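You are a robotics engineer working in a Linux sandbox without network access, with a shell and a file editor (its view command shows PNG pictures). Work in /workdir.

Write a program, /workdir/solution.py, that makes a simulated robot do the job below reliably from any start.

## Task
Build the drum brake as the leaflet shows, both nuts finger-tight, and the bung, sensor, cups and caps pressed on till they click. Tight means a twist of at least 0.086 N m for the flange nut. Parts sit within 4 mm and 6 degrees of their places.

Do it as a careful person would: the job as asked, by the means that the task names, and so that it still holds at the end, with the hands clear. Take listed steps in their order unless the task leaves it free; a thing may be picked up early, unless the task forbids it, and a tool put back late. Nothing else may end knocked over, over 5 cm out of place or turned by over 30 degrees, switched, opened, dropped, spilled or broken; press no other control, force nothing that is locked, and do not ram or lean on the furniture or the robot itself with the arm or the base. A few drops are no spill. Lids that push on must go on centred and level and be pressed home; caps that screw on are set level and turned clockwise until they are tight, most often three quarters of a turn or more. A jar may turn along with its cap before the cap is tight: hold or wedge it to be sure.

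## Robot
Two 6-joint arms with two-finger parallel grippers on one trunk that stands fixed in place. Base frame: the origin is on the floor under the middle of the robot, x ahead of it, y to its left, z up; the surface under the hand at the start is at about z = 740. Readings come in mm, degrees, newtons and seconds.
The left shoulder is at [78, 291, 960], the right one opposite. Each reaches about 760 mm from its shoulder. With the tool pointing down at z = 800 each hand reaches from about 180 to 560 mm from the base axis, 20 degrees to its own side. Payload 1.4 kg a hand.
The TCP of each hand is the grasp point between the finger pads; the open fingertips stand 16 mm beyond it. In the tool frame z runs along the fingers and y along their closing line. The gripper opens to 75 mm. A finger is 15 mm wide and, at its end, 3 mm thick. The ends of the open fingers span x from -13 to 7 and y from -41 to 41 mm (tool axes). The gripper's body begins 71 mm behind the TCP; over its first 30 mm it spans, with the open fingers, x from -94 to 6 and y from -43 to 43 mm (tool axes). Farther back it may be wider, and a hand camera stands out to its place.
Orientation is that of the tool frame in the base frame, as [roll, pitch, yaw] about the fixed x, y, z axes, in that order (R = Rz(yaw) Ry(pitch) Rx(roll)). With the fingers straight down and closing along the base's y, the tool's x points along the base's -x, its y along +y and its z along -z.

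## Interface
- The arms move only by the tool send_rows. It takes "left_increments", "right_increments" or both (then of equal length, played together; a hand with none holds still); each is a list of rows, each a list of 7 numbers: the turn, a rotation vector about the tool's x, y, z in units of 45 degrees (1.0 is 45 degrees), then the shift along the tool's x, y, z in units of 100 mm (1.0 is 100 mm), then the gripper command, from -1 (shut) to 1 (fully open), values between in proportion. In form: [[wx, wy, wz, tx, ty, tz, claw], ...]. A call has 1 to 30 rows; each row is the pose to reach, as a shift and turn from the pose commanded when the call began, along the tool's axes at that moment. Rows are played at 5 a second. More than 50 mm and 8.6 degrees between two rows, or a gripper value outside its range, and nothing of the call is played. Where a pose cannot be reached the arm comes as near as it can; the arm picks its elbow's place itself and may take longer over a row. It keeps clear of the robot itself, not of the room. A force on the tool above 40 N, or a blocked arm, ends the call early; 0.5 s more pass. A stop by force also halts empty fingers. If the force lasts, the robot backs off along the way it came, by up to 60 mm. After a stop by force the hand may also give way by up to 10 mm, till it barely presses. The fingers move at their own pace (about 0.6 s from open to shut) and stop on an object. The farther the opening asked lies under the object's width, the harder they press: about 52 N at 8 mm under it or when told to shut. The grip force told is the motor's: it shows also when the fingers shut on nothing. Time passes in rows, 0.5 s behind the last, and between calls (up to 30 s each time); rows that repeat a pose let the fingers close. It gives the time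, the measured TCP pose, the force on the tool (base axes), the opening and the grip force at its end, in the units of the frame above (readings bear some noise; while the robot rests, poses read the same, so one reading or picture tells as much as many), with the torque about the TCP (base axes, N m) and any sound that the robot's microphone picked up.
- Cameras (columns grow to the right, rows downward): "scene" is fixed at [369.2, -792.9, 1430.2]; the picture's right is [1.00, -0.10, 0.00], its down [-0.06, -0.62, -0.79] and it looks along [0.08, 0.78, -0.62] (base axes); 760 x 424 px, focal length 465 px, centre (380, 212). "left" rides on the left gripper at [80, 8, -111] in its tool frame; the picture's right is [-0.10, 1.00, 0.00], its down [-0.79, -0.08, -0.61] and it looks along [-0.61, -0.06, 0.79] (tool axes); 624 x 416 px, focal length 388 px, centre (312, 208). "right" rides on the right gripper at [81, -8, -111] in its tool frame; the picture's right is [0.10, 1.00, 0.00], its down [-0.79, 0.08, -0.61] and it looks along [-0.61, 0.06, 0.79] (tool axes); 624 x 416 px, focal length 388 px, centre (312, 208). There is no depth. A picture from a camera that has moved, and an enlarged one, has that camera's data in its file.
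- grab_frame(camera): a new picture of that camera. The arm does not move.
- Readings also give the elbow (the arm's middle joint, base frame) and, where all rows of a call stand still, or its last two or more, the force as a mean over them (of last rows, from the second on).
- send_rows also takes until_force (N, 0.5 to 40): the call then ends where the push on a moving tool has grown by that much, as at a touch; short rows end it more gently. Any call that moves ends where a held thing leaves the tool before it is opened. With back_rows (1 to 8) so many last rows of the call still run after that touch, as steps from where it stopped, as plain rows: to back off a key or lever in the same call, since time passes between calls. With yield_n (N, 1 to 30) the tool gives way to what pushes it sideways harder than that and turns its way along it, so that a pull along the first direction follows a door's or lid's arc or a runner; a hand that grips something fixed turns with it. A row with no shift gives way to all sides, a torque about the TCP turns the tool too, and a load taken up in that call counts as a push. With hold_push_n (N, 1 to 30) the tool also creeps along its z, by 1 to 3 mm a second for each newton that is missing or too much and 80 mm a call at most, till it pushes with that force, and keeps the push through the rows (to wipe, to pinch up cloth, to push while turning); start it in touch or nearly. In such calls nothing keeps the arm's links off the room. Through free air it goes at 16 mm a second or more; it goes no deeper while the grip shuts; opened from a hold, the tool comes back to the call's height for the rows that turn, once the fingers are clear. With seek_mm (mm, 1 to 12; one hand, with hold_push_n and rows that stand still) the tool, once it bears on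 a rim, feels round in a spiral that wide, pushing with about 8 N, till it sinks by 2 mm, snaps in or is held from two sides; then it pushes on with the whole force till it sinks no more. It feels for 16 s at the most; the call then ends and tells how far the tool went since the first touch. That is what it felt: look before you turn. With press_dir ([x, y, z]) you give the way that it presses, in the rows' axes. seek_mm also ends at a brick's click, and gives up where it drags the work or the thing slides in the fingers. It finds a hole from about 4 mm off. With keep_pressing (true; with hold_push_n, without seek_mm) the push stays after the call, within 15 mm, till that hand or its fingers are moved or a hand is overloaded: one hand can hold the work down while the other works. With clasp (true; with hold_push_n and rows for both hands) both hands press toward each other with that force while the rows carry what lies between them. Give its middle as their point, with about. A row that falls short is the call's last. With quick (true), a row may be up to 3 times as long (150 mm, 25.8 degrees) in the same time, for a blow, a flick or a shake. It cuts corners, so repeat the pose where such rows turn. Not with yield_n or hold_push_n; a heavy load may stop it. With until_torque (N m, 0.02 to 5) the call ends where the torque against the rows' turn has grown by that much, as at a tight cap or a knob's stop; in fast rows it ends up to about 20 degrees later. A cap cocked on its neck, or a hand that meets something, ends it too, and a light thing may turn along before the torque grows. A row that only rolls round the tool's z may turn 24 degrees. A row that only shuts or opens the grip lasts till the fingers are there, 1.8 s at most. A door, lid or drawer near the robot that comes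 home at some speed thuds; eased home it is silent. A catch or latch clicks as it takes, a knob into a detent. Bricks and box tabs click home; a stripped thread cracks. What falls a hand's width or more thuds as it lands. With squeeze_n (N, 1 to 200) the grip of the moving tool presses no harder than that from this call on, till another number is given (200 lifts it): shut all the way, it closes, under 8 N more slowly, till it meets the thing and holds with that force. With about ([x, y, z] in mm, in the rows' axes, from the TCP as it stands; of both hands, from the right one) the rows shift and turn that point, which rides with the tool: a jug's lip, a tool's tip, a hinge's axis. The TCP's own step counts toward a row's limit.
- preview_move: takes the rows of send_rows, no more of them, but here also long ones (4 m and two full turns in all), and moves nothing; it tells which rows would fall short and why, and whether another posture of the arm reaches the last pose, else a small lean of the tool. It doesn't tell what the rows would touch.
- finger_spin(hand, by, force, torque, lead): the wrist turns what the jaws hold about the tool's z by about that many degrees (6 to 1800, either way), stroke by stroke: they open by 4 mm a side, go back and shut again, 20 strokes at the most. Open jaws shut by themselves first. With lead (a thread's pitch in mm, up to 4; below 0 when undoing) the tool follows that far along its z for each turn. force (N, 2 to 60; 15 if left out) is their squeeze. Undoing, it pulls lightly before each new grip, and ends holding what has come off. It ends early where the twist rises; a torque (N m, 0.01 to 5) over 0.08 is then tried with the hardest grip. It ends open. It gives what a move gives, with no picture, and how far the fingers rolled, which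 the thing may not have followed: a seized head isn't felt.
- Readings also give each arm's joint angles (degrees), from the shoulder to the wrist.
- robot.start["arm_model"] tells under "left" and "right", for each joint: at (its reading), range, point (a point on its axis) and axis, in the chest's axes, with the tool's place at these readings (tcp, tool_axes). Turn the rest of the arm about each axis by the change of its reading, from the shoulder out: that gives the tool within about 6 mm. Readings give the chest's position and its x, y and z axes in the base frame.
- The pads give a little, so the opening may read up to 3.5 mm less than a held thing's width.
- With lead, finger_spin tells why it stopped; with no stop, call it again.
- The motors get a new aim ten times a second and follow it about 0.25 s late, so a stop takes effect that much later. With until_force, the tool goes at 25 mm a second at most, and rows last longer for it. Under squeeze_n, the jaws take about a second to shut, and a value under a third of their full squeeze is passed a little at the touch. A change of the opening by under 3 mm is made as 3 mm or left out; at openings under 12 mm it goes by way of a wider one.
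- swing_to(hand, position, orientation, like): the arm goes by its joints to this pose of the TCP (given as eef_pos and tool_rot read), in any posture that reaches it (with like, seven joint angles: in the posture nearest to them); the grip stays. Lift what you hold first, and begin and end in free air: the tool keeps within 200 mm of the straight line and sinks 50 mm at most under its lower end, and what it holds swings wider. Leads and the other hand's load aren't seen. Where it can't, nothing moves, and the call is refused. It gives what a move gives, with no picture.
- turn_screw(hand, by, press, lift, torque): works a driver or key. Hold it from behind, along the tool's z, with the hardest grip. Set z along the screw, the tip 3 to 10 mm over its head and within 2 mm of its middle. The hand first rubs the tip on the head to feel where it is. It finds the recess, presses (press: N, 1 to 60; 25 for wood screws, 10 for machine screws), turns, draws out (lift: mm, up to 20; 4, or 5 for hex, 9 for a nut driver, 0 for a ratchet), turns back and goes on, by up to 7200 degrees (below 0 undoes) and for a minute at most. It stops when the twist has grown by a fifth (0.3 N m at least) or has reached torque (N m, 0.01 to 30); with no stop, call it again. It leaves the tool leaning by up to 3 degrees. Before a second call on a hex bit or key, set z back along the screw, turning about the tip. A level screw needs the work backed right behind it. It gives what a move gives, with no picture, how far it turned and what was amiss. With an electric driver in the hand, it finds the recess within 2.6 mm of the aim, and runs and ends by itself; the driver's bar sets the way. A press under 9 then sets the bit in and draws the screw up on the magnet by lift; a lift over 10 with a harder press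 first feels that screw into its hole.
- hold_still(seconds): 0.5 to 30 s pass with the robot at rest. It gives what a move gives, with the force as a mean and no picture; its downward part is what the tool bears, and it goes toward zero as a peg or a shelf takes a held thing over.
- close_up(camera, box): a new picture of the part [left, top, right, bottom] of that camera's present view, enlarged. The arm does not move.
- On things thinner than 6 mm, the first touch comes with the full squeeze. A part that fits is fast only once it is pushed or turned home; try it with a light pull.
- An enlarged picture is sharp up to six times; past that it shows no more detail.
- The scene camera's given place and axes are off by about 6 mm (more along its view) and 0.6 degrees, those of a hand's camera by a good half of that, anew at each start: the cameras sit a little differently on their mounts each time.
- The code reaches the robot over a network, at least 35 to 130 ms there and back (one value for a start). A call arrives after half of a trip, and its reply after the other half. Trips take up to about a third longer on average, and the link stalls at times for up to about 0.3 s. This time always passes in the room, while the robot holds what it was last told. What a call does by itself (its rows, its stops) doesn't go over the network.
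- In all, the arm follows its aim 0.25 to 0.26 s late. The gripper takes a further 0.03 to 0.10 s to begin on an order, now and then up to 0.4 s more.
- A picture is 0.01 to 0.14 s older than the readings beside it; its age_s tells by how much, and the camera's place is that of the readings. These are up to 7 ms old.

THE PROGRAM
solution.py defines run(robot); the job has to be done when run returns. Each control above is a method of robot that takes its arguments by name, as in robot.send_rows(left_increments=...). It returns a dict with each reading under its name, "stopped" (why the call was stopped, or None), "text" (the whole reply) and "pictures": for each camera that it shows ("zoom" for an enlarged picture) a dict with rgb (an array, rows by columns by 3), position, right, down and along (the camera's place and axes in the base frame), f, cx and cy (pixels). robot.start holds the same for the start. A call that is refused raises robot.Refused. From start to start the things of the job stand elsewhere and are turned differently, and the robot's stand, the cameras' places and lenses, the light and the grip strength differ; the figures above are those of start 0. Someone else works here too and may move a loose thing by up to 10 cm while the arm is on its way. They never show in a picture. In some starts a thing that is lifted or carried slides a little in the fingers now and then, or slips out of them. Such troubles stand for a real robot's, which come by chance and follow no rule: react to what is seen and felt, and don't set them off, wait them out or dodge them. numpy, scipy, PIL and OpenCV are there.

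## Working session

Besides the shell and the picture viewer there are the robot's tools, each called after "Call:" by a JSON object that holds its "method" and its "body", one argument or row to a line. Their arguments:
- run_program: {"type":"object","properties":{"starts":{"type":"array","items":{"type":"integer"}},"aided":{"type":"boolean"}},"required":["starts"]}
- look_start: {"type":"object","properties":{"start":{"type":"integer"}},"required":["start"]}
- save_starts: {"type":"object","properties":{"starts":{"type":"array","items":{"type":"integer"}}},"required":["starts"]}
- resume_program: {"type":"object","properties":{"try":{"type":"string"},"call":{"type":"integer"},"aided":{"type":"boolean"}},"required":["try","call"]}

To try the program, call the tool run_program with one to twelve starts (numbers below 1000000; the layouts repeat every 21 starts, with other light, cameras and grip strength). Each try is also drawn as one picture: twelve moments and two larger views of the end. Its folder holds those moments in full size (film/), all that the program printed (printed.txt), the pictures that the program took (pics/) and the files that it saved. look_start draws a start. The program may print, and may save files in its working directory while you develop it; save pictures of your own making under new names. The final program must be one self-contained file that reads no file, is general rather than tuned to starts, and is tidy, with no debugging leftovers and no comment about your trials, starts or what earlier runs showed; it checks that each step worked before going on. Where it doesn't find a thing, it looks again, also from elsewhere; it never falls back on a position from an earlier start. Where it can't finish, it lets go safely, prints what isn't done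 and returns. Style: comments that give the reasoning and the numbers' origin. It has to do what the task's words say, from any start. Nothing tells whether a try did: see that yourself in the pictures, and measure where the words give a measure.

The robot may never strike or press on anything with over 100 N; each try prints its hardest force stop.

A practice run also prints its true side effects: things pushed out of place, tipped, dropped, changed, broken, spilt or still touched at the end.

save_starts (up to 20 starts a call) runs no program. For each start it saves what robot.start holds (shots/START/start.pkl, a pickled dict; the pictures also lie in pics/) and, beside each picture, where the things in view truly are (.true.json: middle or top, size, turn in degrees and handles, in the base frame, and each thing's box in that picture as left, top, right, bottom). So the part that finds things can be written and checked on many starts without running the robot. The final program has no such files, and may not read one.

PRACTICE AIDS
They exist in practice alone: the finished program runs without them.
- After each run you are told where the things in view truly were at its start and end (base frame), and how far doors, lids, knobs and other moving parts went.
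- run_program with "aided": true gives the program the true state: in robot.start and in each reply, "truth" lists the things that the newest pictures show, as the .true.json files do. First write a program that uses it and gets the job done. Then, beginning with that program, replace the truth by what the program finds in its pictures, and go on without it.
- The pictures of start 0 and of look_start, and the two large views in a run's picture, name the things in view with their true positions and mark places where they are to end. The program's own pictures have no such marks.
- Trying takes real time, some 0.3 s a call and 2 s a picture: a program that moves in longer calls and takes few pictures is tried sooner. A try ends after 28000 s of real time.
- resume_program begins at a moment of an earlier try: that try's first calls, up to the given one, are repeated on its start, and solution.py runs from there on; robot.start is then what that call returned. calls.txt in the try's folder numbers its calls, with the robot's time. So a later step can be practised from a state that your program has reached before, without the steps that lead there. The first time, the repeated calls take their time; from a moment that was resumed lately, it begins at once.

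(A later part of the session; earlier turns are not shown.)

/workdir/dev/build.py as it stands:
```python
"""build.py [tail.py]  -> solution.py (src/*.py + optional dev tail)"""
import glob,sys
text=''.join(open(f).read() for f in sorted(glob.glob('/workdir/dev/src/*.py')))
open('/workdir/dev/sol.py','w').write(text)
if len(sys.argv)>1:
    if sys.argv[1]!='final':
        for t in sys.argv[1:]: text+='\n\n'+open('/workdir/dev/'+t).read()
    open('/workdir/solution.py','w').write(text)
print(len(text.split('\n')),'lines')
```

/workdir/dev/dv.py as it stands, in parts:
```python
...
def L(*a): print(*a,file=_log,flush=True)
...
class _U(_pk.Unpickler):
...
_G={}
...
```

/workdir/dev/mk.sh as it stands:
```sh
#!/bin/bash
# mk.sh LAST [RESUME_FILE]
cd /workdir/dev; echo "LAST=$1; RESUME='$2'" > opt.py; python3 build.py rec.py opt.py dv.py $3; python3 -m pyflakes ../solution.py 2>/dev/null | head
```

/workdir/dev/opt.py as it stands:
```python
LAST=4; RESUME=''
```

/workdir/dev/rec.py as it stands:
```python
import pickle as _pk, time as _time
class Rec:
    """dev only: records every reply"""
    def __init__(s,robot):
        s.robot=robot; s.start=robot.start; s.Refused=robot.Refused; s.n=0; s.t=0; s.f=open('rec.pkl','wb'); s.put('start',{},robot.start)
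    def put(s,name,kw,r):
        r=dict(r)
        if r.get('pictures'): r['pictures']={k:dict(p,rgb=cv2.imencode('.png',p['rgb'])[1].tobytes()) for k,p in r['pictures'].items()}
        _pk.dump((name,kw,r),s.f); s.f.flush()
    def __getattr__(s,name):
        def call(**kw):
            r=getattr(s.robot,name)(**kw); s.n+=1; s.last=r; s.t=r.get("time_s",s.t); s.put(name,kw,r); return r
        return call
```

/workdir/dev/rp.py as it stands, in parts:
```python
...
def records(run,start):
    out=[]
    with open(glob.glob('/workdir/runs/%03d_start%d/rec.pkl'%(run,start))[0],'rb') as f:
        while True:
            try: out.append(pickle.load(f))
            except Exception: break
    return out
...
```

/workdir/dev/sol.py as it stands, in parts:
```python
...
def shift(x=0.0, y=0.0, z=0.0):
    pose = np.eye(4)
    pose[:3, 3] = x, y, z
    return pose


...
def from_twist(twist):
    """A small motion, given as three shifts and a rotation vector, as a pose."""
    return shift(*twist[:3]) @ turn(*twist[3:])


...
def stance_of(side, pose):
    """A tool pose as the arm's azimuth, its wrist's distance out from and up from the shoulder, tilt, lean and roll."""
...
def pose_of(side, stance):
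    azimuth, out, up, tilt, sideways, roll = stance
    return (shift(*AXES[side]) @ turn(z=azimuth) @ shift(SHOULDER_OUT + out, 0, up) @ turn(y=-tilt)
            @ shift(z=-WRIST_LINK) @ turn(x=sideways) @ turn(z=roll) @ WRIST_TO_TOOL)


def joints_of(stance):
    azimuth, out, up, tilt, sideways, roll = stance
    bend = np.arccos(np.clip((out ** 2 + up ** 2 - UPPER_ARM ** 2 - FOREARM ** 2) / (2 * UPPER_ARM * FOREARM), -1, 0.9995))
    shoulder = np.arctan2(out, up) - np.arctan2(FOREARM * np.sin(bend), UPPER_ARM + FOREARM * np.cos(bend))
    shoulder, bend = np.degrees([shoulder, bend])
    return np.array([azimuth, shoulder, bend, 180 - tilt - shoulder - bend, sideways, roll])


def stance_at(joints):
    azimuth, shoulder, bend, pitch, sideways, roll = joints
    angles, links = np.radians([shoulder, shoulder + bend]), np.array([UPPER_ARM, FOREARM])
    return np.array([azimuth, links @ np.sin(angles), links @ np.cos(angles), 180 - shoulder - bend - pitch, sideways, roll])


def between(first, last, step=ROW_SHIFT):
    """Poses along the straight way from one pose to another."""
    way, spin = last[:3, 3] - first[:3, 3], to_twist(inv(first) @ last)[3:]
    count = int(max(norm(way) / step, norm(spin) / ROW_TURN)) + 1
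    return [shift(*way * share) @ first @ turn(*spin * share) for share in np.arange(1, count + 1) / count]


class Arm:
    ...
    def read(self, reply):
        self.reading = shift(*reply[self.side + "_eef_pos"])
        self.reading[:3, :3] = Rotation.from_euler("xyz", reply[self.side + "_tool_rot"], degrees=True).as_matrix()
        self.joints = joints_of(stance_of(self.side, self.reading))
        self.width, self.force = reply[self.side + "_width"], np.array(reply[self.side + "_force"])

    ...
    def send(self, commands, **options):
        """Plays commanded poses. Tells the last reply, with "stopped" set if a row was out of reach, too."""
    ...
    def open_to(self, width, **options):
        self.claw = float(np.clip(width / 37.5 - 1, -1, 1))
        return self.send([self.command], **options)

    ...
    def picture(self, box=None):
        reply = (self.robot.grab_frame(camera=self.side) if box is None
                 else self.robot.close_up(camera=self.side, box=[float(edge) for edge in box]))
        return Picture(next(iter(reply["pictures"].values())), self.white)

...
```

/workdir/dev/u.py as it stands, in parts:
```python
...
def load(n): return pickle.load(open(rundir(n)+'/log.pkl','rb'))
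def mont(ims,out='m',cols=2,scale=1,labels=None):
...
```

```bash
cd /workdir/runs/013_start1; cat log.txt | cut -c1-260 | sed -n '/ckpt call 54/,/ckpt call 125/p' | head -90; ls | head -80
```

```text
#### ckpt call 54 step 0 t 94.8 cpu 36
===== 0 sensor
plan sensor [324.7   6.7 740.0] -0 left cost 0.2 lean 16 w19 slide 0 (array([16.0,  0.8,  2.8]), array([15.9, -0.7, -2.4]))
55  travel r by [-256.0 -135.1   26.5] miss [ 0.6  2.1 -2.1] 0.3 lag [-0.4 -1.3  2.0] f[ 1.9 -1.3  0.0] w74.9
57  travel l by [  33.1 -369.3 -102.0] miss [ 1.5 -0.2  3.1] 0.3 lag [-0.3  1.2 -2.8] f[0.3 0.2 1.6] w33.1
    see sensor q0.75 n1195 moved [ 6.6  1.0  1.1 -0.2 -0.2 -0.2]
59  glide l by [  4.8   1.6 -33.9] miss [-1.5  0.6 -1.0] 0.1 lag [ 0.9  0.1 -1.7] f[0.2 0.5 1.7] w27.0
    see sensor q0.73 n1313 moved [-1.6 -1.0  0.2 -0.1  0.0 -1.3]
61  glide l by [-0.0 -1.5  1.2] miss [ 0.1  1.1 -1.4] 0.4 lag [ 0.6 -1.1 -0.4] f[-1.7  1.6  0.0] w27.0
62  glide l by [-0.1 -1.1  1.4] miss [ 0.9 -1.2  0.4] 0.4 lag [-0.2 -0.0 -0.3] f[-0.4  0.5 -0.9] w27.0
63  glide l by [-0.9  1.2 -0.4] miss [-1.5  1.0 -1.3] 0.2 lag [ 0.6 -1.6  1.1] f[ 1.3 -1.1 -0.8] w27.0
64  glide l by [ 1.5 -1.0  1.3] miss [ 1.0 -1.3  1.4] 0.3 lag [-0.3 -0.2 -0.4] f[-1.5  1.8  0.9] w27.0
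65  glide l by [-1.0  1.3 -1.4] miss [-0.2 -0.4  0.5] 0.2 lag [ 0.1  0.2 -0.5] f[ 0.6 -1.2  0.3] w27.0
66  glide l by [  0.2   0.4 -22.6] miss [0.1 0.2 0.7] 0.3 lag [ 0.0 -0.0 -1.2] f[0.0 0.6 1.4] w27.0
67  glide l by [-0.1 -0.2 -1.7] miss [-0.7  1.1 -1.2] 0.1 lag [ 0.4 -1.4  0.1] f[-1.9  1.0 -0.1] w27.0
68  glide l by [ 0.7 -1.1  1.2] miss [ 1.3 -1.5  0.3] 0.1 lag [-0.8  0.2 -0.3] f[-2.1  1.9  1.0] w27.0
69  glide l by [-1.3  1.5 -0.3] miss [-1.2  1.2 -1.5] 0.5 lag [ 0.5 -0.9  1.3] f[ 0.2 -1.5 -1.1] w27.0
70  glide l by [ 1.2 -1.2  1.5] miss [ 0.4 -0.6  0.2] 0.2 lag [ 0.1 -0.2  1.1] f[-0.1  1.2  0.2] w27.0
71  send l [326.4  10.1 772.4] f[-0.3  0.5  0.1] w17.3
72  glide l by [ 0.0  0.0 40.0] miss [-0.3  0.4 -0.7] 0.0 lag [ 1.1 -0.5  1.4] f[ 1.3 -1.8 -1.3] w17.3
    see sensor q0.75 n1176 moved [-0.1 -0.1  0.4 -0.1 -0.1 -0.1]
74  travel l by [176.7  65.0  14.3] miss [-1.6  0.2  2.2] 0.2 lag [ 1.1 -1.3 -1.8] f[1.7 0.3 0.0] w17.3
    see backing pl q0.72 n4212 moved [-2.5 -2.2 -0.6 -0.2  0.3 -0.2]
    see sensor q0.72 n456 moved [-0.1  0.1  0.1 -0.0 -0.1 -0.0]
76  glide l by [ -0.4  -2.2 -13.9] miss [ 0.3 -0.5  1.0] 0.1 lag [ 0.7 -0.8 -2.9] f[-0.4  0.8  1.3] w17.3
77  glide l by [-0.3  0.5 -1.0] miss [-0.3 -0.6 -0.2] 0.2 lag [ 1.3 -0.0 -1.9] f[-2.4  0.7  0.2] w17.6
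    see backing pl q0.78 n1698 moved [ 0.4  0.8 -0.5 -0.0 -0.1  0.1]
    see sensor q0.70 n1208 moved [-0.2  0.2  0.3  0.0 -0.2  0.0]
79  glide l by [ 0.9  1.1 -0.6] miss [-0.3 -0.3  0.2] 0.0 lag [ 1.7  0.3 -2.0] f[-1.1  0.3 -0.7] w17.6
80  glide l by [ 0.3  0.3 -0.2] miss [ 0.8  0.1 -0.9] 0.1 lag [ 0.9  0.2 -0.9] f[-4.2  2.1 -0.3] w17.6
81  glide l by [-0.8 -0.1  0.9] miss [ 0.7  0.1 -1.3] 0.0 lag [ 0.0 -0.3  0.5] f[ 1.6 -0.6 -0.3] w17.6
82  glide l by [-0.7 -0.1  1.3] miss [ 0.1  0.5 -1.3] 0.1 lag [-0.2 -0.9  1.7] f[ 2.7 -0.3 -0.7] w17.6
83  glide l by [-0.1 -0.5  1.3] miss [ 0.1  0.0 -0.3] 0.1 lag [-0.3 -0.9  2.0] f[-0.4 -0.3 -1.4] w17.6
    see backing pl q0.77 n1685 moved [ 0.4  0.7 -0.0  0.0 -0.1  0.1]
    see sensor q0.72 n1197 moved [-0.1  0.1  0.2  0.0 -0.1 -0.0]
85  glide l by [0.3 0.5 0.1] miss [ 0.9 -1.1  1.9] 0.2 lag [-0.8  0.6  0.7] f[-0.8  0.4 -1.5] w17.6
86  glide l by [-0.9  1.1 -1.9] miss [-0.0  0.1  0.1] 0.4 lag [-0.9  0.7 -0.2] f[ 0.3 -0.4 -0.4] w17.6
    see backing pl q0.78 n1695 moved [ 0.0  0.6 -0.3  0.0  0.0  0.1]
    see sensor q0.70 n1202 moved [-0.1  0.0  0.1 -0.0 -0.1  0.1]
88  glide l by [ 0.1  0.4 -9.5] miss [ 0.3 -0.1  1.1] 0.2 lag [-1.1  1.2 -1.4] f[-3.2  2.2  0.6] w17.6
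89  glide l by [-0.3  0.1 -6.1] miss [ 0.0 -0.3  1.8] 0.3 lag [-1.2  1.5 -3.2] f[-1.4  1.1  2.9] w17.6
90  send l [500.5  76.4 793.4] f[-4.6  2.1 28.9] w17.6 {'hold_push_n': 30} TEXT heard: snap
    see backing pl q0.11 n1016 moved [ 0.0 -0.0 -0.0 -0.0 -0.0 -0.0]
    see sensor q0.56 n1044 moved [-0.1  0.1  0.1  0.0 -0.1  0.1]
92  send l [503.2  74.9 799.9] f[-2.9  1.1  0.0] w27.4
93  glide l by [ 0.0  0.0 45.0] miss [ -2.4   1.7 -29.5] 1.2 lag [-0.5 -0.1 22.3] f[-0.5 -0.5 -1.4] w27.4
    see backing pl q0.76 n1585 moved [ 0.2  0.0  0.3 -0.0 -0.0 -0.0]
    see sensor q0.37 n1111 moved [ 0.0  0.0 -0.0  0.0  0.0  0.0]
===== True [array([-3.0,  1.5, -7.9,  0.0,  0.2,  0.2])]
#### ckpt call 94 step 1 t 140.6 cpu 38
===== 1 bung
plan bung [379.6 342.3 740.0] 0 left cost 1.1 lean 20 w18 slide 0 (array([19.8,  2.7,  7.5]), array([19.9,  0.8,  2.3]))
95  travel l by [-124.6  264.8    4.0] miss [  2.8  -0.4 -19.1] 0.8 lag [-2.9 -0.5 18.5] f[-0.5  0.3  1.9] w32.4
    see bung q0.78 n723 moved [-0.3  5.2 -0.1  0.1  0.1 -0.5]
97  glide l by [ -3.0   5.6 -22.8] miss [ 0.3 -1.0  0.0] 0.5 lag [-3.2  0.5 18.5] f[-0.7 -0.3  1.3] w26.6
    see bung q0.80 n724 moved [-0.1  1.5  0.0  0.1  0.1 -0.1]
99  glide l by [-0.4  2.5  0.0] miss [0.5 0.9 0.4] 0.3 lag [-3.6 -0.6 18.1] f[-0.8 -1.6  0.7] w26.6
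100  glide l by [-0.5 -0.9 -0.4] miss [-0.5  0.8 -0.8] 0.2 lag [-3.0 -1.2 19.0] f[-0.1  0.2  0.2] w26.6
101  glide l by [ 0.5 -0.8  0.8] miss [ 0.2 -0.1 -0.2] 0.1 lag [-3.0 -1.0 19.6] f[-0.8  0.7 -0.8] w26.6
102  glide l by [ -0.2   0.1 -12.0] miss [-1.5 -0.3  1.4] 0.3 lag [-1.7  0.5 18.3] f[-2.0 -1.3  1.1] w26.6
103  glide l by [ 1.5  0.3 -2.4] miss [ 0.6  0.6 -0.5] 0.3 lag [-2.2 -0.8 18.8] f[ 0.3 -0.3  1.2] w26.6
104  glide l by [-0.6 -0.6  0.5] miss [-0.5  0.3 -0.8] 0.2 lag [-1.7 -1.1 19.7] f[ 1.6  0.2 -0.5] w26.6
105  glide l by [ 0.5 -0.3  0.8] miss [ 0.1 -0.4 -0.6] 0.1 lag [-1.6 -0.7 20.6] f[ 0.4  0.3 -1.5] w26.6
106  send l [377.4 346.3 764.3] f[ 0.8 -0.3  0.0] w15.5
107  glide l by [ 0.0  0.0 40.0] miss [ 0.9  0.1 -0.4] 0.1 lag [-4.0 -0.5 19.8] f[-0.3 -0.2 -1.5] w15.5
    see bung q0.74 n529 moved [ 1.1  0.2 -0.0  0.1  0.6 -0.0]
109  travel l by [ 126.7 -321.4    8.7] miss [  2.8   0.5 -14.8] 0.4 lag [-2.0  0.6 15.1] f[-1.0 -0.3  1.7] w16.2
    see backing pl q0.74 n4182 moved [ 0.9  1.8 -0.3  0.1 -0.1  0.3]
    see bung q0.67 n214 moved [ 0.0 -0.0 -0.1  0.0  0.0 -0.0]
111  glide l by [-1.8  1.1  3.5] miss [ 1.5 -0.9 -4.1] 0.2 lag [-3.6  1.5 19.1] f[ 3.0 -2.9  2.3] w16.6
112  glide l by [-1.5  0.9  4.1] miss [-0.3  0.2 -1.8] 0.2 lag [-3.6  0.9 20.8] f[ 2.3 -2.2 -1.2] w16.6
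113  glide l by [ 0.3 -0.2  1.8] miss [-1.4  0.9 -0.4] 0.3 lag [-2.1  0.1 21.3] f[-1.2 -0.7 -1.1] w16.6
114  glide l by [ 1.4 -0.9  0.4] miss [ 0.6 -0.3  2.8] 0.4 lag [-2.8  0.5 18.2] f[-1.6  1.3 -0.4] w16.6
115  glide l by [-0.6  0.3 -2.8] miss [-1.3  0.8 -0.7] 0.4 lag [-1.5 -0.5 19.0] f[ 0.5 -0.5  0.1] w16.6
116  glide l by [ 1.3 -0.8  0.7] miss [ 0.4 -0.2  0.9] 0.3 lag [-1.7 -0.1 18.1] f[-2.3  0.8  0.6] w16.6
    see backing pl q0.70 n2466 moved [ 0.4 -0.3  0.2 -0.1 -0.0  0.0]
    see bung q0.71 n571 moved [-0.4  0.3  0.3 -0.0  0.2 -0.1]
118  glide l by [ 0.3 -0.3 -9.9] miss [ 0.4 -0.9  3.6] 0.4 lag [-2.1  0.6 14.5] f[-1.9  0.7  5.8] w16.6
119  send l [505.2  22.5 793.7] f[-4.3  2.8  7.2] w16.6 {'hold_push_n': 6, 'seek_mm': 3} TEXT the left tool went since the first touch: [0.3, 0.1, -1.8]
120  glide l by [ 0.1  2.3 -1.6] miss [ 0.2 -1.3  0.4] 0.6 lag [-0.3  1.3 -0.4] f[-2.7  0.3 12.0] w16.6
121  send l [504.5  24.8 786.2] f[-7.2  4.3 28.5] w16.6 {'hold_push_n': 30}
    see backing pl q0.08 n1904 moved [ 0.0  0.0 -0.0 -0.0  0.0  0.0]
    see bung q0.77 n560 moved [-0.2  0.2  0.2 -0.0  0.1 -0.0]
123  send l [505.8  23.1 793.6] f[-0.1  0.8  0.4] w26.3
124  glide l by [ 0.0  0.0 45.0] miss [  0.5   2.8 -29.0] 1.0 lag [-1.0  0.6 20.7] f[ 3.3 -2.6 -0.3] w26.3
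    see backing pl q0.65 n2173 moved [ 0.1 -0.4  0.9 -0.0 -0.1  0.0]
    see bung q0.31 n429 moved [-0.0  0.0  0.0  0.0 -0.0  0.0]
===== True [array([-1.3,  0.4, -7.1, -0.1,  0.6, -0.2])]
#### ckpt call 125 step 2 t 192.3 cpu 41
calls.txt
ck_054.pkl
ck_094.pkl
ck_125.pkl
ck_159.pkl
ck_204.pkl
film
film.png
log.txt
o_0003.jpg
o_0005.jpg
o_0007.jpg
o_0009.jpg
o_0013.jpg
o_0017.jpg
o_0021.jpg
o_0025.jpg
o_0030.jpg
o_0032.jpg
o_0034.jpg
o_0036.jpg
o_0040.jpg
o_0044.jpg
o_0048.jpg
o_0052.jpg
o_0058.jpg
o_0060.jpg
o_0073.jpg
o_0075.jpg
o_0078.jpg
o_0084.jpg
o_0087.jpg
o_0091.jpg
o_0094.jpg
o_0096.jpg
o_0098.jpg
o_0108.jpg
o_0110.jpg
o_0117.jpg
o_0122.jpg
o_0125.jpg
o_0127.jpg
o_0129.jpg
o_0136.jpg
o_0139.jpg
o_0146.jpg
o_0153.jpg
o_0156.jpg
o_0159.jpg
o_0161.jpg
o_0163.jpg
o_0169.jpg
o_0172.jpg
o_0178.jpg
o_0185.jpg
o_0192.jpg
o_0201.jpg
o_0204.jpg
pics
printed.txt
rec.pkl
solution.py
```

```bash
cd /workdir; ls runs/003_start9/pics | head -40; cat dev/u.py; cat dev/rp.py | head -40
```

```text
000_left.json
000_left.png
000_right.json
000_right.png
000_scene.json
000_scene.png
001_zoom.json
001_zoom.png
002_zoom.json
002_zoom.png
003_zoom.json
003_zoom.png
004_zoom.json
004_zoom.png
005_zoom.json
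005_zoom.png
006_zoom.json
006_zoom.png
007_zoom.json
007_zoom.png
008_zoom.json
008_zoom.png
009_zoom.json
009_zoom.png
010_zoom.json
010_zoom.png
011_zoom.json
011_zoom.png
012_zoom.json
012_zoom.png
import numpy as np, cv2, pickle, glob, os
def last(k=-1): return sorted(glob.glob('/workdir/runs/*'))[k]
def rundir(n): return glob.glob('/workdir/runs/%03d_*'%n)[0]
def load(n): return pickle.load(open(rundir(n)+'/log.pkl','rb'))
def mont(ims,out='m',cols=2,scale=1,labels=None):
    ims=[cv2.resize(m,None,fx=scale,fy=scale,interpolation=cv2.INTER_AREA if scale<1 else cv2.INTER_CUBIC) if scale!=1 else m.copy() for m in ims]
    h=max(m.shape[0] for m in ims); w=max(m.shape[1] for m in ims)
    W=np.zeros((h*((len(ims)+cols-1)//cols),w*cols,3),np.uint8)
    for i,m in enumerate(ims):
        m=np.ascontiguousarray(m)
        if m.ndim==2: m=np.dstack([m]*3)
        if labels is not None: cv2.putText(m,str(labels[i]),(4,16),0,.5,(255,0,255),1,cv2.LINE_AA)
        W[(i//cols)*h:(i//cols)*h+m.shape[0],(i%cols)*w:(i%cols)*w+m.shape[1]]=m
    cv2.imwrite('/workdir/v/%s.png'%out,W[...,::-1])
"""replay helpers"""
from sol import *
import pickle,glob,u,time
np.set_printoptions(suppress=True,precision=2,linewidth=200)
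def records(run,start):
    out=[]
    with open(glob.glob('/workdir/runs/%03d_start%d/rec.pkl'%(run,start))[0],'rb') as f:
        while True:
            try: out.append(pickle.load(f))
            except Exception: break
    return out
def dec(r):
    r=dict(r)
    if r.get('pictures'): r['pictures']={k:dict(p,rgb=cv2.imdecode(np.frombuffer(p['rgb'],np.uint8),1)) for k,p in r['pictures'].items()}
    return r
def draw(pic,shape,pose,others=None,img=None,col=(255,0,255),scale=1,gamma=.7,most=400):
    if img is None:
        img=(255*(pic.rgb/255.)**gamma).astype(np.uint8)
        if scale!=1: img=cv2.resize(img,None,fx=scale,fy=scale,interpolation=cv2.INTER_CUBIC)
    e=Edges(pic,shape,pose,others,most)
    for x,y in np.round((e.pixels+.5)*scale-.5).astype(int): img[y,x]=col
    return img
```

```bash
cd /workdir/runs/013_start1; cat printed.txt | cut -c1-400 | head -20; cd /workdir/dev; cat > t.py <<'E'
from rp import *
R=records(13,1)
for i in (0,118,119,120,121,122,123,125,200,204):
    n,kw,r=R[i]
    t=[x for x in r.get('truth',[]) if any(w in str(x.get('name',x)) for w in ('bung','sensor','plate'))]
    print(i,n,[ {k:v for k,v in x.items() if k not in('box',)} for x in t])
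print(R[121][2]['text'][:900])
E
python3 t.py
```

```text
0 start [{'name': 'anchor cover plate', 'centre': [540.0, 403.0, 754.0], 'size': [68.0, 22.0, 3.0], 'yaw': -92.0, 'tilt': 0, 'foot_top_z': [753.0, 756.0]}]
118 send_rows [{'name': 'anchor cover plate', 'centre': [540.0, 403.0, 754.0], 'size': [68.0, 22.0, 3.0], 'yaw': -92.0, 'tilt': 0, 'foot_top_z': [753.0, 756.0]}]
119 send_rows [{'name': 'anchor cover plate', 'centre': [540.0, 403.0, 754.0], 'size': [68.0, 22.0, 3.0], 'yaw': -92.0, 'tilt': 0, 'foot_top_z': [753.0, 756.0]}]
120 send_rows [{'name': 'anchor cover plate', 'centre': [540.0, 403.0, 754.0], 'size': [68.0, 22.0, 3.0], 'yaw': -92.0, 'tilt': 0, 'foot_top_z': [753.0, 756.0]}]
121 send_rows [{'name': 'anchor cover plate', 'centre': [540.0, 403.0, 754.0], 'size': [68.0, 22.0, 3.0], 'yaw': -92.0, 'tilt': 0, 'foot_top_z': [753.0, 756.0]}]
122 close_up [{'name': 'anchor cover plate', 'centre': [540.0, 403.0, 754.0], 'size': [68.0, 22.0, 3.0], 'yaw': -92.0, 'tilt': 0, 'foot_top_z': [753.0, 756.0]}]
123 send_rows [{'name': 'anchor cover plate', 'centre': [540.0, 403.0, 754.0], 'size': [68.0, 22.0, 3.0], 'yaw': -92.0, 'tilt': 0, 'foot_top_z': [753.0, 756.0]}]
125 close_up [{'name': 'anchor cover plate', 'centre': [540.0, 403.0, 754.0], 'size': [68.0, 22.0, 3.0], 'yaw': -92.0, 'tilt': 0, 'foot_top_z': [753.0, 756.0]}]
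200 send_rows [{'name': 'anchor cover plate', 'centre': [540.0, 403.0, 754.0], 'size': [68.0, 22.0, 3.0], 'yaw': -92.0, 'tilt': 0, 'foot_top_z': [753.0, 756.0]}]
204 close_up [{'name': 'anchor cover plate', 'centre': [540.0, 403.0, 754.0], 'size': [68.0, 22.0, 3.0], 'yaw': -92.0, 'tilt': 0, 'foot_top_z': [753.0, 756.0]}]
time_s: 188.8
left_eef_pos: [508.1, 17.1, 787.2]
left_tool_rot: [-179.0, 22.4, 150.0]
left_force: [-7.2, 4.3, 28.5]
left_mean force: [-5.96, 2.76, 26.72]
left_ft_torque: [0.23, 0.06, 0.02]
left_width: 16.6
left_grasp_force: 55.6
left_joint angles: [32.1, 56.4, 0.0, 65.9, 35.3, 89.8, 1.9]
left_elbow: [262.9, 173.1, 1106.0]
right_eef_pos: [284.6, -376.2, 925.5]
right_tool_rot: [-179.0, -1.2, 161.2]
right_force: [0.6, -0.1, 0.7]
right_mean force: [0.09, -0.07, -0.02]
right_ft_torque: [0.0, 0.01, 0.0]
right_width: 74.9
right_grasp_force: 0.1
right_joint angles: [-18.2, 4.6, 0.0, 112.5, 64.2, 91.0, 0.6]
right_elbow: [98.9, -312.9, 1222.9]
left joints allow a turn about the tool's z of: [120.0, -120.0]
chest position: [-0.9, -0.0, 959.9]
chest axes: [[1.0, 0.0, 0.0007], [0.0, 1.0, -0.0001], [-0.0007, 0.0001, 1.0]]
```

```bash
cd /workdir/dev; cat > x1.py <<'E'
def run(robot):
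    robot=_G['robot']=Rec(robot)
    job,first=_U(open('/workdir/runs/013_start1/ck_094.pkl','rb')).load(); robot.n=120; job.robot=robot
    arm=job.scene.arms[0]; arm.read(robot.start); arm.command=arm.reading; arm.claw=-1.0
    c0=arm.command
    for k in range(1,16):
        r=arm.send([shift(z=-2.5*k+1.25)@c0,shift(z=-2.5*k)@c0])
        L('   cmd',-2.5*k,'read',arm.reading[:3,3]-c0[:3,3])
        if r['stopped'] or r.get('heard'): break
    cv2.imwrite('p1.png',arm.picture([200,120,420,270]).rgb[...,::-1])
    for k in range(12):
        r=arm.send([shift(z=3)@arm.command]); L('   up read',arm.reading[:3,3]-c0[:3,3],arm.command[:3,3]-c0[:3,3])
        if arm.force[2]<-4: break
    cv2.imwrite('p2.png',arm.picture([200,120,420,270]).rgb[...,::-1])
    arm.send([shift(z=-3)@arm.command])
    arm.open_to(28)
    arm.send(between(arm.command,shift(z=50)@arm.command,15))
    cv2.imwrite('p3.png',arm.picture([200,60,420,210]).rgb[...,::-1])
    # settle experiment
    rng=np.random.default_rng(0); base=arm.command; out=[]
    def J(p): return joints_of(stance_of('left',p))
    def P(j): return pose_of('left',stance_at(j))
    _G['in']=1
    for name in ('one','slow','dither','dither2','small'):
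        errs=[]
        for k in range(8):
            g=shift(*rng.uniform(-2,2,3))@base
            if name=='one': way=[g]
            if name=='slow': way=[shift(*(g[:3,3]-arm.command[:3,3])*s)@arm.command for s in np.linspace(.125,1,8)]
            if name=='dither': way=[P(J(g)+np.array([.4,.6,-.9,.6,.6,.6])*a) for a in (1,1,-.8,-.8,.6,.6,-.45,-.45,.3,.3,-.15,-.15,0)]
            if name=='dither2': way=[P(J(g)+np.array([.4,.6,-.9,.6,.6,.6])*a) for a in (1,-.85,.7,-.55,.4,-.25,.1,0)]
            if name=='small': way=[P(J(g)+.5*np.array([.4,.6,-.9,.6,.6,.6])*a) for a in (1,-1,.9,-.8,.7,-.6,.5,-.4,.3,-.15,0)]
            arm.send(way); errs.append(np.r_[arm.reading[:3,3]-g[:3,3],(J(arm.reading)-J(g))*10])
        errs=np.array(errs); L(name,'mean',errs.mean(0),'sd',errs.std(0))
E
./mk.sh 0 '' x1.py
```

```text
1544 lines
```

Call:
{"method": "resume_program", "body": {
  "try": "013_start1",
  "call": 120,
  "aided": true
}}

```text
start 1: the program ran to its end; ended at 297 s after 69 calls; force stops 0; side effects: none; picture: runs/014_start1/film.png
truly, at the start (base frame, mm): wheel cylinder middle [398.0, 240.0, 757.0], turned -89.0 degrees; anchor block middle [471.0, 382.0, 749.0], turned -110.0 degrees; anchor cover plate middle [540.0, 403.0, 754.0], turned -92.0 degrees; leading brake shoe middle [524.0, 176.0, 756.0], turned -84.0 degrees; green hold-down spring middle [559.0, -255.0, 747.0], turned -66.0 degrees; trailing brake shoe middle [510.0, -89.0, 756.0], turned -107.0 degrees; green hold-down spring middle [615.0, -249.0, 747.0], turned -63.0 degrees; handbrake lever middle [689.0, 399.0, 760.0], turned -2.0 degrees; adjuster pawl middle [655.0, 402.0, 760.0], turned -2.0 degrees; adjuster strut middle [592.0, 401.0, 757.0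], turned -92.0 degrees; red return spring middle [757.0, -275.0, 746.0], turned -87.0 degrees; blue return spring middle [689.0, -283.0, 746.0], turned -99.0 degrees; spring cup middle [443.0, -276.0, 744.0], turned -62.0 degrees; teal pivot cap middle [465.0, -218.0, 745.0], turned -80.0 degrees; flange nut middle [344.0, 105.0, 746.0], turned -68.0 degrees; spring cup middle [545.0, -330.0, 744.0], turned -73.0 degrees
truly, at the end (base frame, mm): wheel cylinder middle [398.0, 240.0, 757.0], turned -89.0 degrees; anchor block middle [471.0, 382.0, 749.0], turned -110.0 degrees; anchor cover plate middle [540.0, 403.0, 754.0], turned -92.0 degrees; leading brake shoe middle [524.0, 176.0, 756.0], turned -84.0 degrees; green hold-down spring middle [559.0, -255.0, 747.0], turned -66.0 degrees; trailing brake shoe middle [510.0, -89.0, 756.0], turned -107.0 degrees; green hold-down spring middle [615.0, -249.0, 747.0], turned -63.0 degrees; handbrake lever middle [689.0, 399.0, 760.0], turned -2.0 degrees; adjuster pawl middle [655.0, 402.0, 760.0], turned -2.0 degrees; adjuster strut middle [592.0, 401.0, 757.0], turned -92.0 degrees; red return spring middle [757.0, -275.0, 746.0], turned -87.0 degrees; blue return spring middle [689.0, -283.0, 746.0], turned -99.0 degrees; spring cup middle [443.0, -276.0, 744.0], turned -62.0 degrees; teal pivot cap middle [465.0, -218.0, 745.0], turned -80.0 degrees; flange nut middle [344.0, 105.0, 746.0], turned -68.0 degrees; spring cup middle [545.0, -330.0, 744.0], turned -73.0 degrees
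```

```bash
cd /workdir/runs/014_start1; cut -c1-200 log.txt; cd /workdir/dev; python3 -c "
import u,cv2
u.mont([cv2.imread('/workdir/runs/014_start1/p%d.png'%i)[...,::-1] for i in (1,2,3)],'a',3,.8)"
```

```text
121  send l [506.3  25.2 791.6] f[-0.8  0.8 14.1] w16.6
   cmd -2.5 read [-0.2  0.1 -0.4]
122  send l [506.4  25.2 790.7] f[-1.7  0.3 15.5] w16.6
   cmd -5.0 read [-0.2 -0.1 -1.4]
123  send l [506.3  25.7 789.6] f[-1.9  0.8 18.3] w16.6
   cmd -7.5 read [-0.9 -0.4 -2.5]
124  send l [506.2  25.7 789.2] f[-3.6  0.2 20.3] w16.6
   cmd -10.0 read [-1.0 -0.4 -3.0]
125  send l [506.5  25.8 789.1] f[-8.0  5.3 23.2] w16.6
   cmd -12.5 read [-0.8  0.0 -3.7]
126  send l [506.3  25.9 788.7] f[-4.6  2.6 25.5] w16.6
   cmd -15.0 read [-1.1 -0.2 -4.0]
127  send l [506.2  26.3 787.2] f[-4.9  3.2 28.8] w16.6
   cmd -17.5 read [-0.9  0.4 -5.0]
128  send l [505.7  26.6 785.6] f[-8.4  3.9 28.8] w16.6
   cmd -20.0 read [-1.5  0.9 -7.2]
129  send l [505.2  27.2 783.4] f[-6.4  2.7 30.8] w16.6
   cmd -22.5 read [-2.1  1.4 -9.5]
130  send l [504.3  27.8 781.5] f[-8.2  3.4 32.2] w16.6
   cmd -25.0 read [ -2.9   2.2 -11.4]
131  send l [503.3  28.3 780.2] f[-9.6  4.5 33.8] w16.6 TEXT heard: snap
   cmd -27.5 read [ -3.7   2.6 -12.1]
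133  send l [504.7  27.9 781.8] f[-7.2  4.1 31.8] w16.6
   up read [ -2.6   1.8 -10.7] [  0.0   0.0 -24.5]
134  send l [505.2  27.6 783.5] f[-7.5  2.5 30.2] w16.6
   up read [-2.0  1.4 -8.6] [  0.0   0.0 -21.5]
135  send l [506.2  27.0 786.5] f[-7.4  3.1 29.0] w16.6
   up read [-0.8  1.1 -5.6] [  0.0   0.0 -18.5]
136  send l [506.6  26.7 787.6] f[-7.1  3.0 25.5] w16.6
   up read [-0.5  0.7 -4.5] [  0.0   0.0 -15.5]
137  send l [506.6  26.8 788.5] f[-7.2  2.3 21.2] w16.6
   up read [-0.6  0.7 -3.8] [  0.0   0.0 -12.5]
138  send l [506.8  26.6 789.1] f[-2.4  0.8 19.6] w16.6
   up read [-0.5  0.3 -3.0] [ 0.0  0.0 -9.5]
139  send l [507.0  26.6 789.7] f[-5.9  2.4 14.9] w16.6
   up read [-0.3  0.3 -2.4] [ 0.0  0.0 -6.5]
140  send l [507.0  26.5 790.5] f[-5.2  2.9 11.7] w16.6
   up read [-0.3  0.2 -1.6] [ 0.0  0.0 -3.5]
141  send l [507.1  26.5 791.2] f[-4.1  2.6  7.9] w16.6
   up read [-0.2  0.3 -0.9] [ 0.0  0.0 -0.5]
142  send l [507.4  26.4 792.0] f[0.0 0.1 5.2] w16.6
   up read [ 0.0  0.0 -0.1] [0.0 0.0 2.5]
143  send l [507.8  26.1 793.1] f[-3.2  0.8  0.4] w16.6
   up read [ 0.2 -0.4  0.6] [0.0 0.0 5.5]
144  send l [507.5  26.0 793.2] f[-4.2  2.8 -5.4] w16.6
   up read [-0.1 -0.7  1.1] [0.0 0.0 8.5]
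146  send l [507.3  26.1 792.6] f[-1.4  0.9  1.2] w16.6
147  send l [507.9  26.3 793.2] f[-2.6  1.8  0.8] w28.4
148  send l [506.8  26.9 840.3] f[-2.3  1.4  0.0] w28.4
one mean [ -0.6  -0.5  -5.3  -2.9  -1.1  14.7 -15.7   6.9   1.1] sd [0.7 0.7 1.7 0.4 2.4 1.7 2.3 0.5 1.0]
slow mean [ -0.8  -0.2  -5.4  -2.9  -2.3  17.1 -17.0   7.4   1.0] sd [0.5 0.3 1.4 0.4 2.1 2.6 2.8 0.3 0.7]
dither mean [ -1.0   0.2  -6.1  -3.0  -2.5  18.8 -18.2   9.0   2.9] sd [0.9 0.4 1.4 0.6 1.1 2.0 1.6 1.0 0.8]
dither2 mean [ -0.6   0.4  -5.6  -2.7  -2.8  18.3 -17.9   9.6   3.3] sd [0.6 0.5 1.1 0.4 1.8 3.3 2.5 0.6 0.9]
small mean [ -0.6   0.1  -5.8  -3.1  -2.0  17.5 -17.8   9.9   3.3] sd [0.4 0.5 0.5 0.5 1.3 2.3 1.7 0.5 0.8]
```

View /workdir/v/a.png

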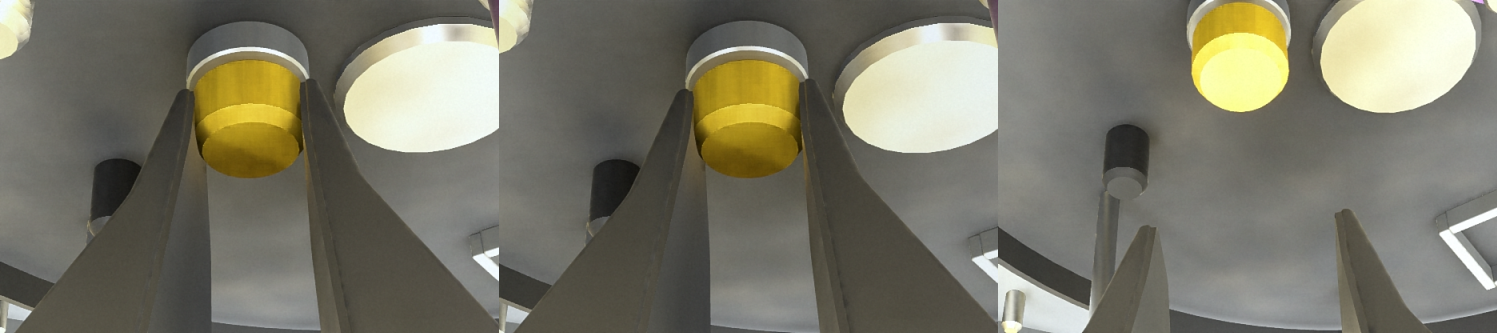

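```bash
cd /workdir/dev; cat > t.py <<'E'
from rp import *
R=records(14,1)
def rd(r):
    p=shift(*r['left_eef_pos']); p[:3,:3]=Rotation.from_euler('xyz',r['left_tool_rot'],degrees=True).as_matrix(); return p
J=lambda p: joints_of(stance_of('left',p))
P=lambda j: pose_of('left',stance_at(j))
c=rd(R[0][2]); 
rows=[]
for n,kw,r in R[1:27]:
    if n!='send_rows': continue
    x=np.array(kw['left_increments'][-1]); c=c@from_twist(np.r_[x[3:6]*100,x[:3]*45])
    p=rd(r); j=J(p); F=np.array(r['left_force']); T=np.array(r['left_ft_torque'])
    tau=[]
    for s in np.eye(6)*.01:
        q=P(j+s); dp=(q[:3,3]-p[:3,3])/1000/np.radians(.01); dw=Rotation.from_matrix(q[:3,:3]@p[:3,:3].T).as_rotvec()/np.radians(.01)
        tau.append(dp@F+dw@T)
    ja=np.array(r['left_joint angles'])
    print('%.1f'%F[2],'tau',np.array(tau),'read',(ja-np.array(R[0][2]['left_joint angles']))[[0,1,3,4,5,6]],'cmd',J(c)-J(rd(R[0][2])))
E
python3 t.py
```

```text
14.1 tau [ 0.11 -6.91 -3.66 -0.35  0.   -0.02] read [ 0.   0.   0.3 -0.3  0.   0. ] cmd [ 0.    0.21  0.2  -0.41  0.    0.  ]
15.5 tau [-0.39 -7.6  -3.97 -0.36 -0.17  0.01] read [ 0.   0.   0.5 -0.5  0.   0. ] cmd [ 0.    0.42  0.39 -0.81  0.    0.  ]
18.3 tau [-0.21 -8.89 -4.6  -0.37 -0.05 -0.02] read [ 0.1 -0.3  1.3 -1.3  0.2  0. ] cmd [-0.    0.63  0.57 -1.21  0.    0.  ]
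20.3 tau [-0.92 -9.73 -4.83 -0.21 -0.23  0.07] read [ 0.1 -0.3  1.5 -1.5  0.2  0. ] cmd [ 0.    0.85  0.75 -1.6   0.    0.  ]
23.2 tau [  0.09 -10.09  -3.6    1.21   0.09  -0.06] read [ 0.1 -0.1  1.4 -1.5  0.3  0. ] cmd [ 0.    1.08  0.92 -2.   -0.   -0.  ]
25.5 tau [ -0.15 -11.97  -5.62   0.07   0.    -0.03] read [ 0.1 -0.2  1.5 -1.6  0.3  0. ] cmd [ 0.    1.31  1.08 -2.38  0.    0.  ]
28.8 tau [  0.01 -13.44  -6.28   0.13   0.17  -0.11] read [ 0.1 -0.2  1.8 -1.9  0.4  0. ] cmd [ 0.    1.54  1.23 -2.77  0.    0.  ]
28.8 tau [ -0.65 -12.95  -5.28   0.86  -0.07  -0.03] read [ 0.1  0.2  1.6 -1.7  0.4  0. ] cmd [ 0.    1.77  1.38 -3.15  0.    0.  ]
30.8 tau [ -0.58 -14.24  -6.47   0.31  -0.02  -0.01] read [ 0.1  0.2  2.  -2.1  0.5  0. ] cmd [ 0.    2.01  1.52 -3.53  0.    0.  ]
32.2 tau [ -0.76 -14.6   -6.24   0.69  -0.1    0.03] read [ 0.1  0.4  2.1 -2.1  0.5  0. ] cmd [ 0.    2.25  1.66 -3.91  0.    0.  ]
33.8 tau [ -0.7  -15.08  -6.11   1.03  -0.04  -0.03] read [ 0.1  0.4  2.3 -2.2  0.5  0. ] cmd [ 0.    2.5   1.78 -4.28 -0.   -0.  ]
31.8 tau [ -0.18 -14.54  -6.34   0.54   0.08  -0.03] read [ 0.1  0.4  2.1 -2.1  0.6  0. ] cmd [ 0.    2.21  1.63 -3.83 -0.   -0.  ]
30.2 tau [ -1.01 -13.83  -6.09   0.47  -0.16  -0.  ] read [ 0.1  0.1  2.  -2.1  0.6  0. ] cmd [ 0.    1.92  1.47 -3.38 -0.   -0.  ]
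29.0 tau [ -0.66 -13.28  -5.76   0.54  -0.05   0.02] read [ 0.1 -0.1  1.7 -1.8  0.6  0. ] cmd [ 0.    1.63  1.29 -2.92 -0.   -0.  ]
25.5 tau [ -0.61 -11.6   -4.89   0.61  -0.02   0.03] read [ 0.1 -0.1  1.5 -1.5  0.6  0. ] cmd [ 0.    1.35  1.11 -2.46 -0.   -0.  ]
21.2 tau [-0.99 -9.39 -3.67  0.83 -0.14  0.02] read [ 0.1 -0.1  1.3 -1.3  0.6  0. ] cmd [ 0.    1.08  0.92 -2.   -0.   -0.  ]
19.6 tau [-0.31 -9.38 -4.74 -0.23  0.05 -0.03] read [ 0.1 -0.2  1.4 -1.4  0.6  0. ] cmd [ 0.    0.81  0.71 -1.52 -0.   -0.  ]
14.9 tau [-0.62 -6.47 -2.29  0.79 -0.07 -0.03] read [ 0.1 -0.3  1.4 -1.4  0.6  0. ] cmd [ 0.    0.55  0.5  -1.05 -0.   -0.  ]
11.7 tau [-0.16 -4.87 -1.44  0.91  0.07 -0.04] read [ 0.1 -0.3  1.3 -1.3  0.6  0. ] cmd [ 0.    0.29  0.28 -0.57 -0.   -0.  ]
7.9 tau [-0.03 -3.16 -0.71  0.81  0.06 -0.06] read [ 0.1 -0.3  1.1 -1.1  0.6  0. ] cmd [ 0.    0.04  0.04 -0.08 -0.   -0.  ]
5.2 tau [-0.01 -2.61 -1.46 -0.22  0.09 -0.09] read [ 0.1 -0.4  1.1 -1.1  0.6  0. ] cmd [ 0.   -0.2  -0.21  0.41 -0.   -0.  ]
0.4 tau [-0.58  0.34  0.89  0.75 -0.17  0.01] read [ 0.2 -0.5  1.1 -1.   0.6  0. ] cmd [ 0.   -0.44 -0.46  0.9  -0.   -0.  ]
-5.4 tau [ 0.03  3.57  3.15  1.47 -0.03 -0.03] read [ 0.2 -0.5  1.  -0.9  0.6  0.1] cmd [ 0.   -0.67 -0.73  1.4  -0.   -0.  ]
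1.2 tau [-0.03 -0.32  0.19  0.35 -0.04 -0.03] read [ 0.2 -0.4  0.9 -0.9  0.6  0.1] cmd [ 0.   -0.44 -0.46  0.9  -0.   -0.  ]
```

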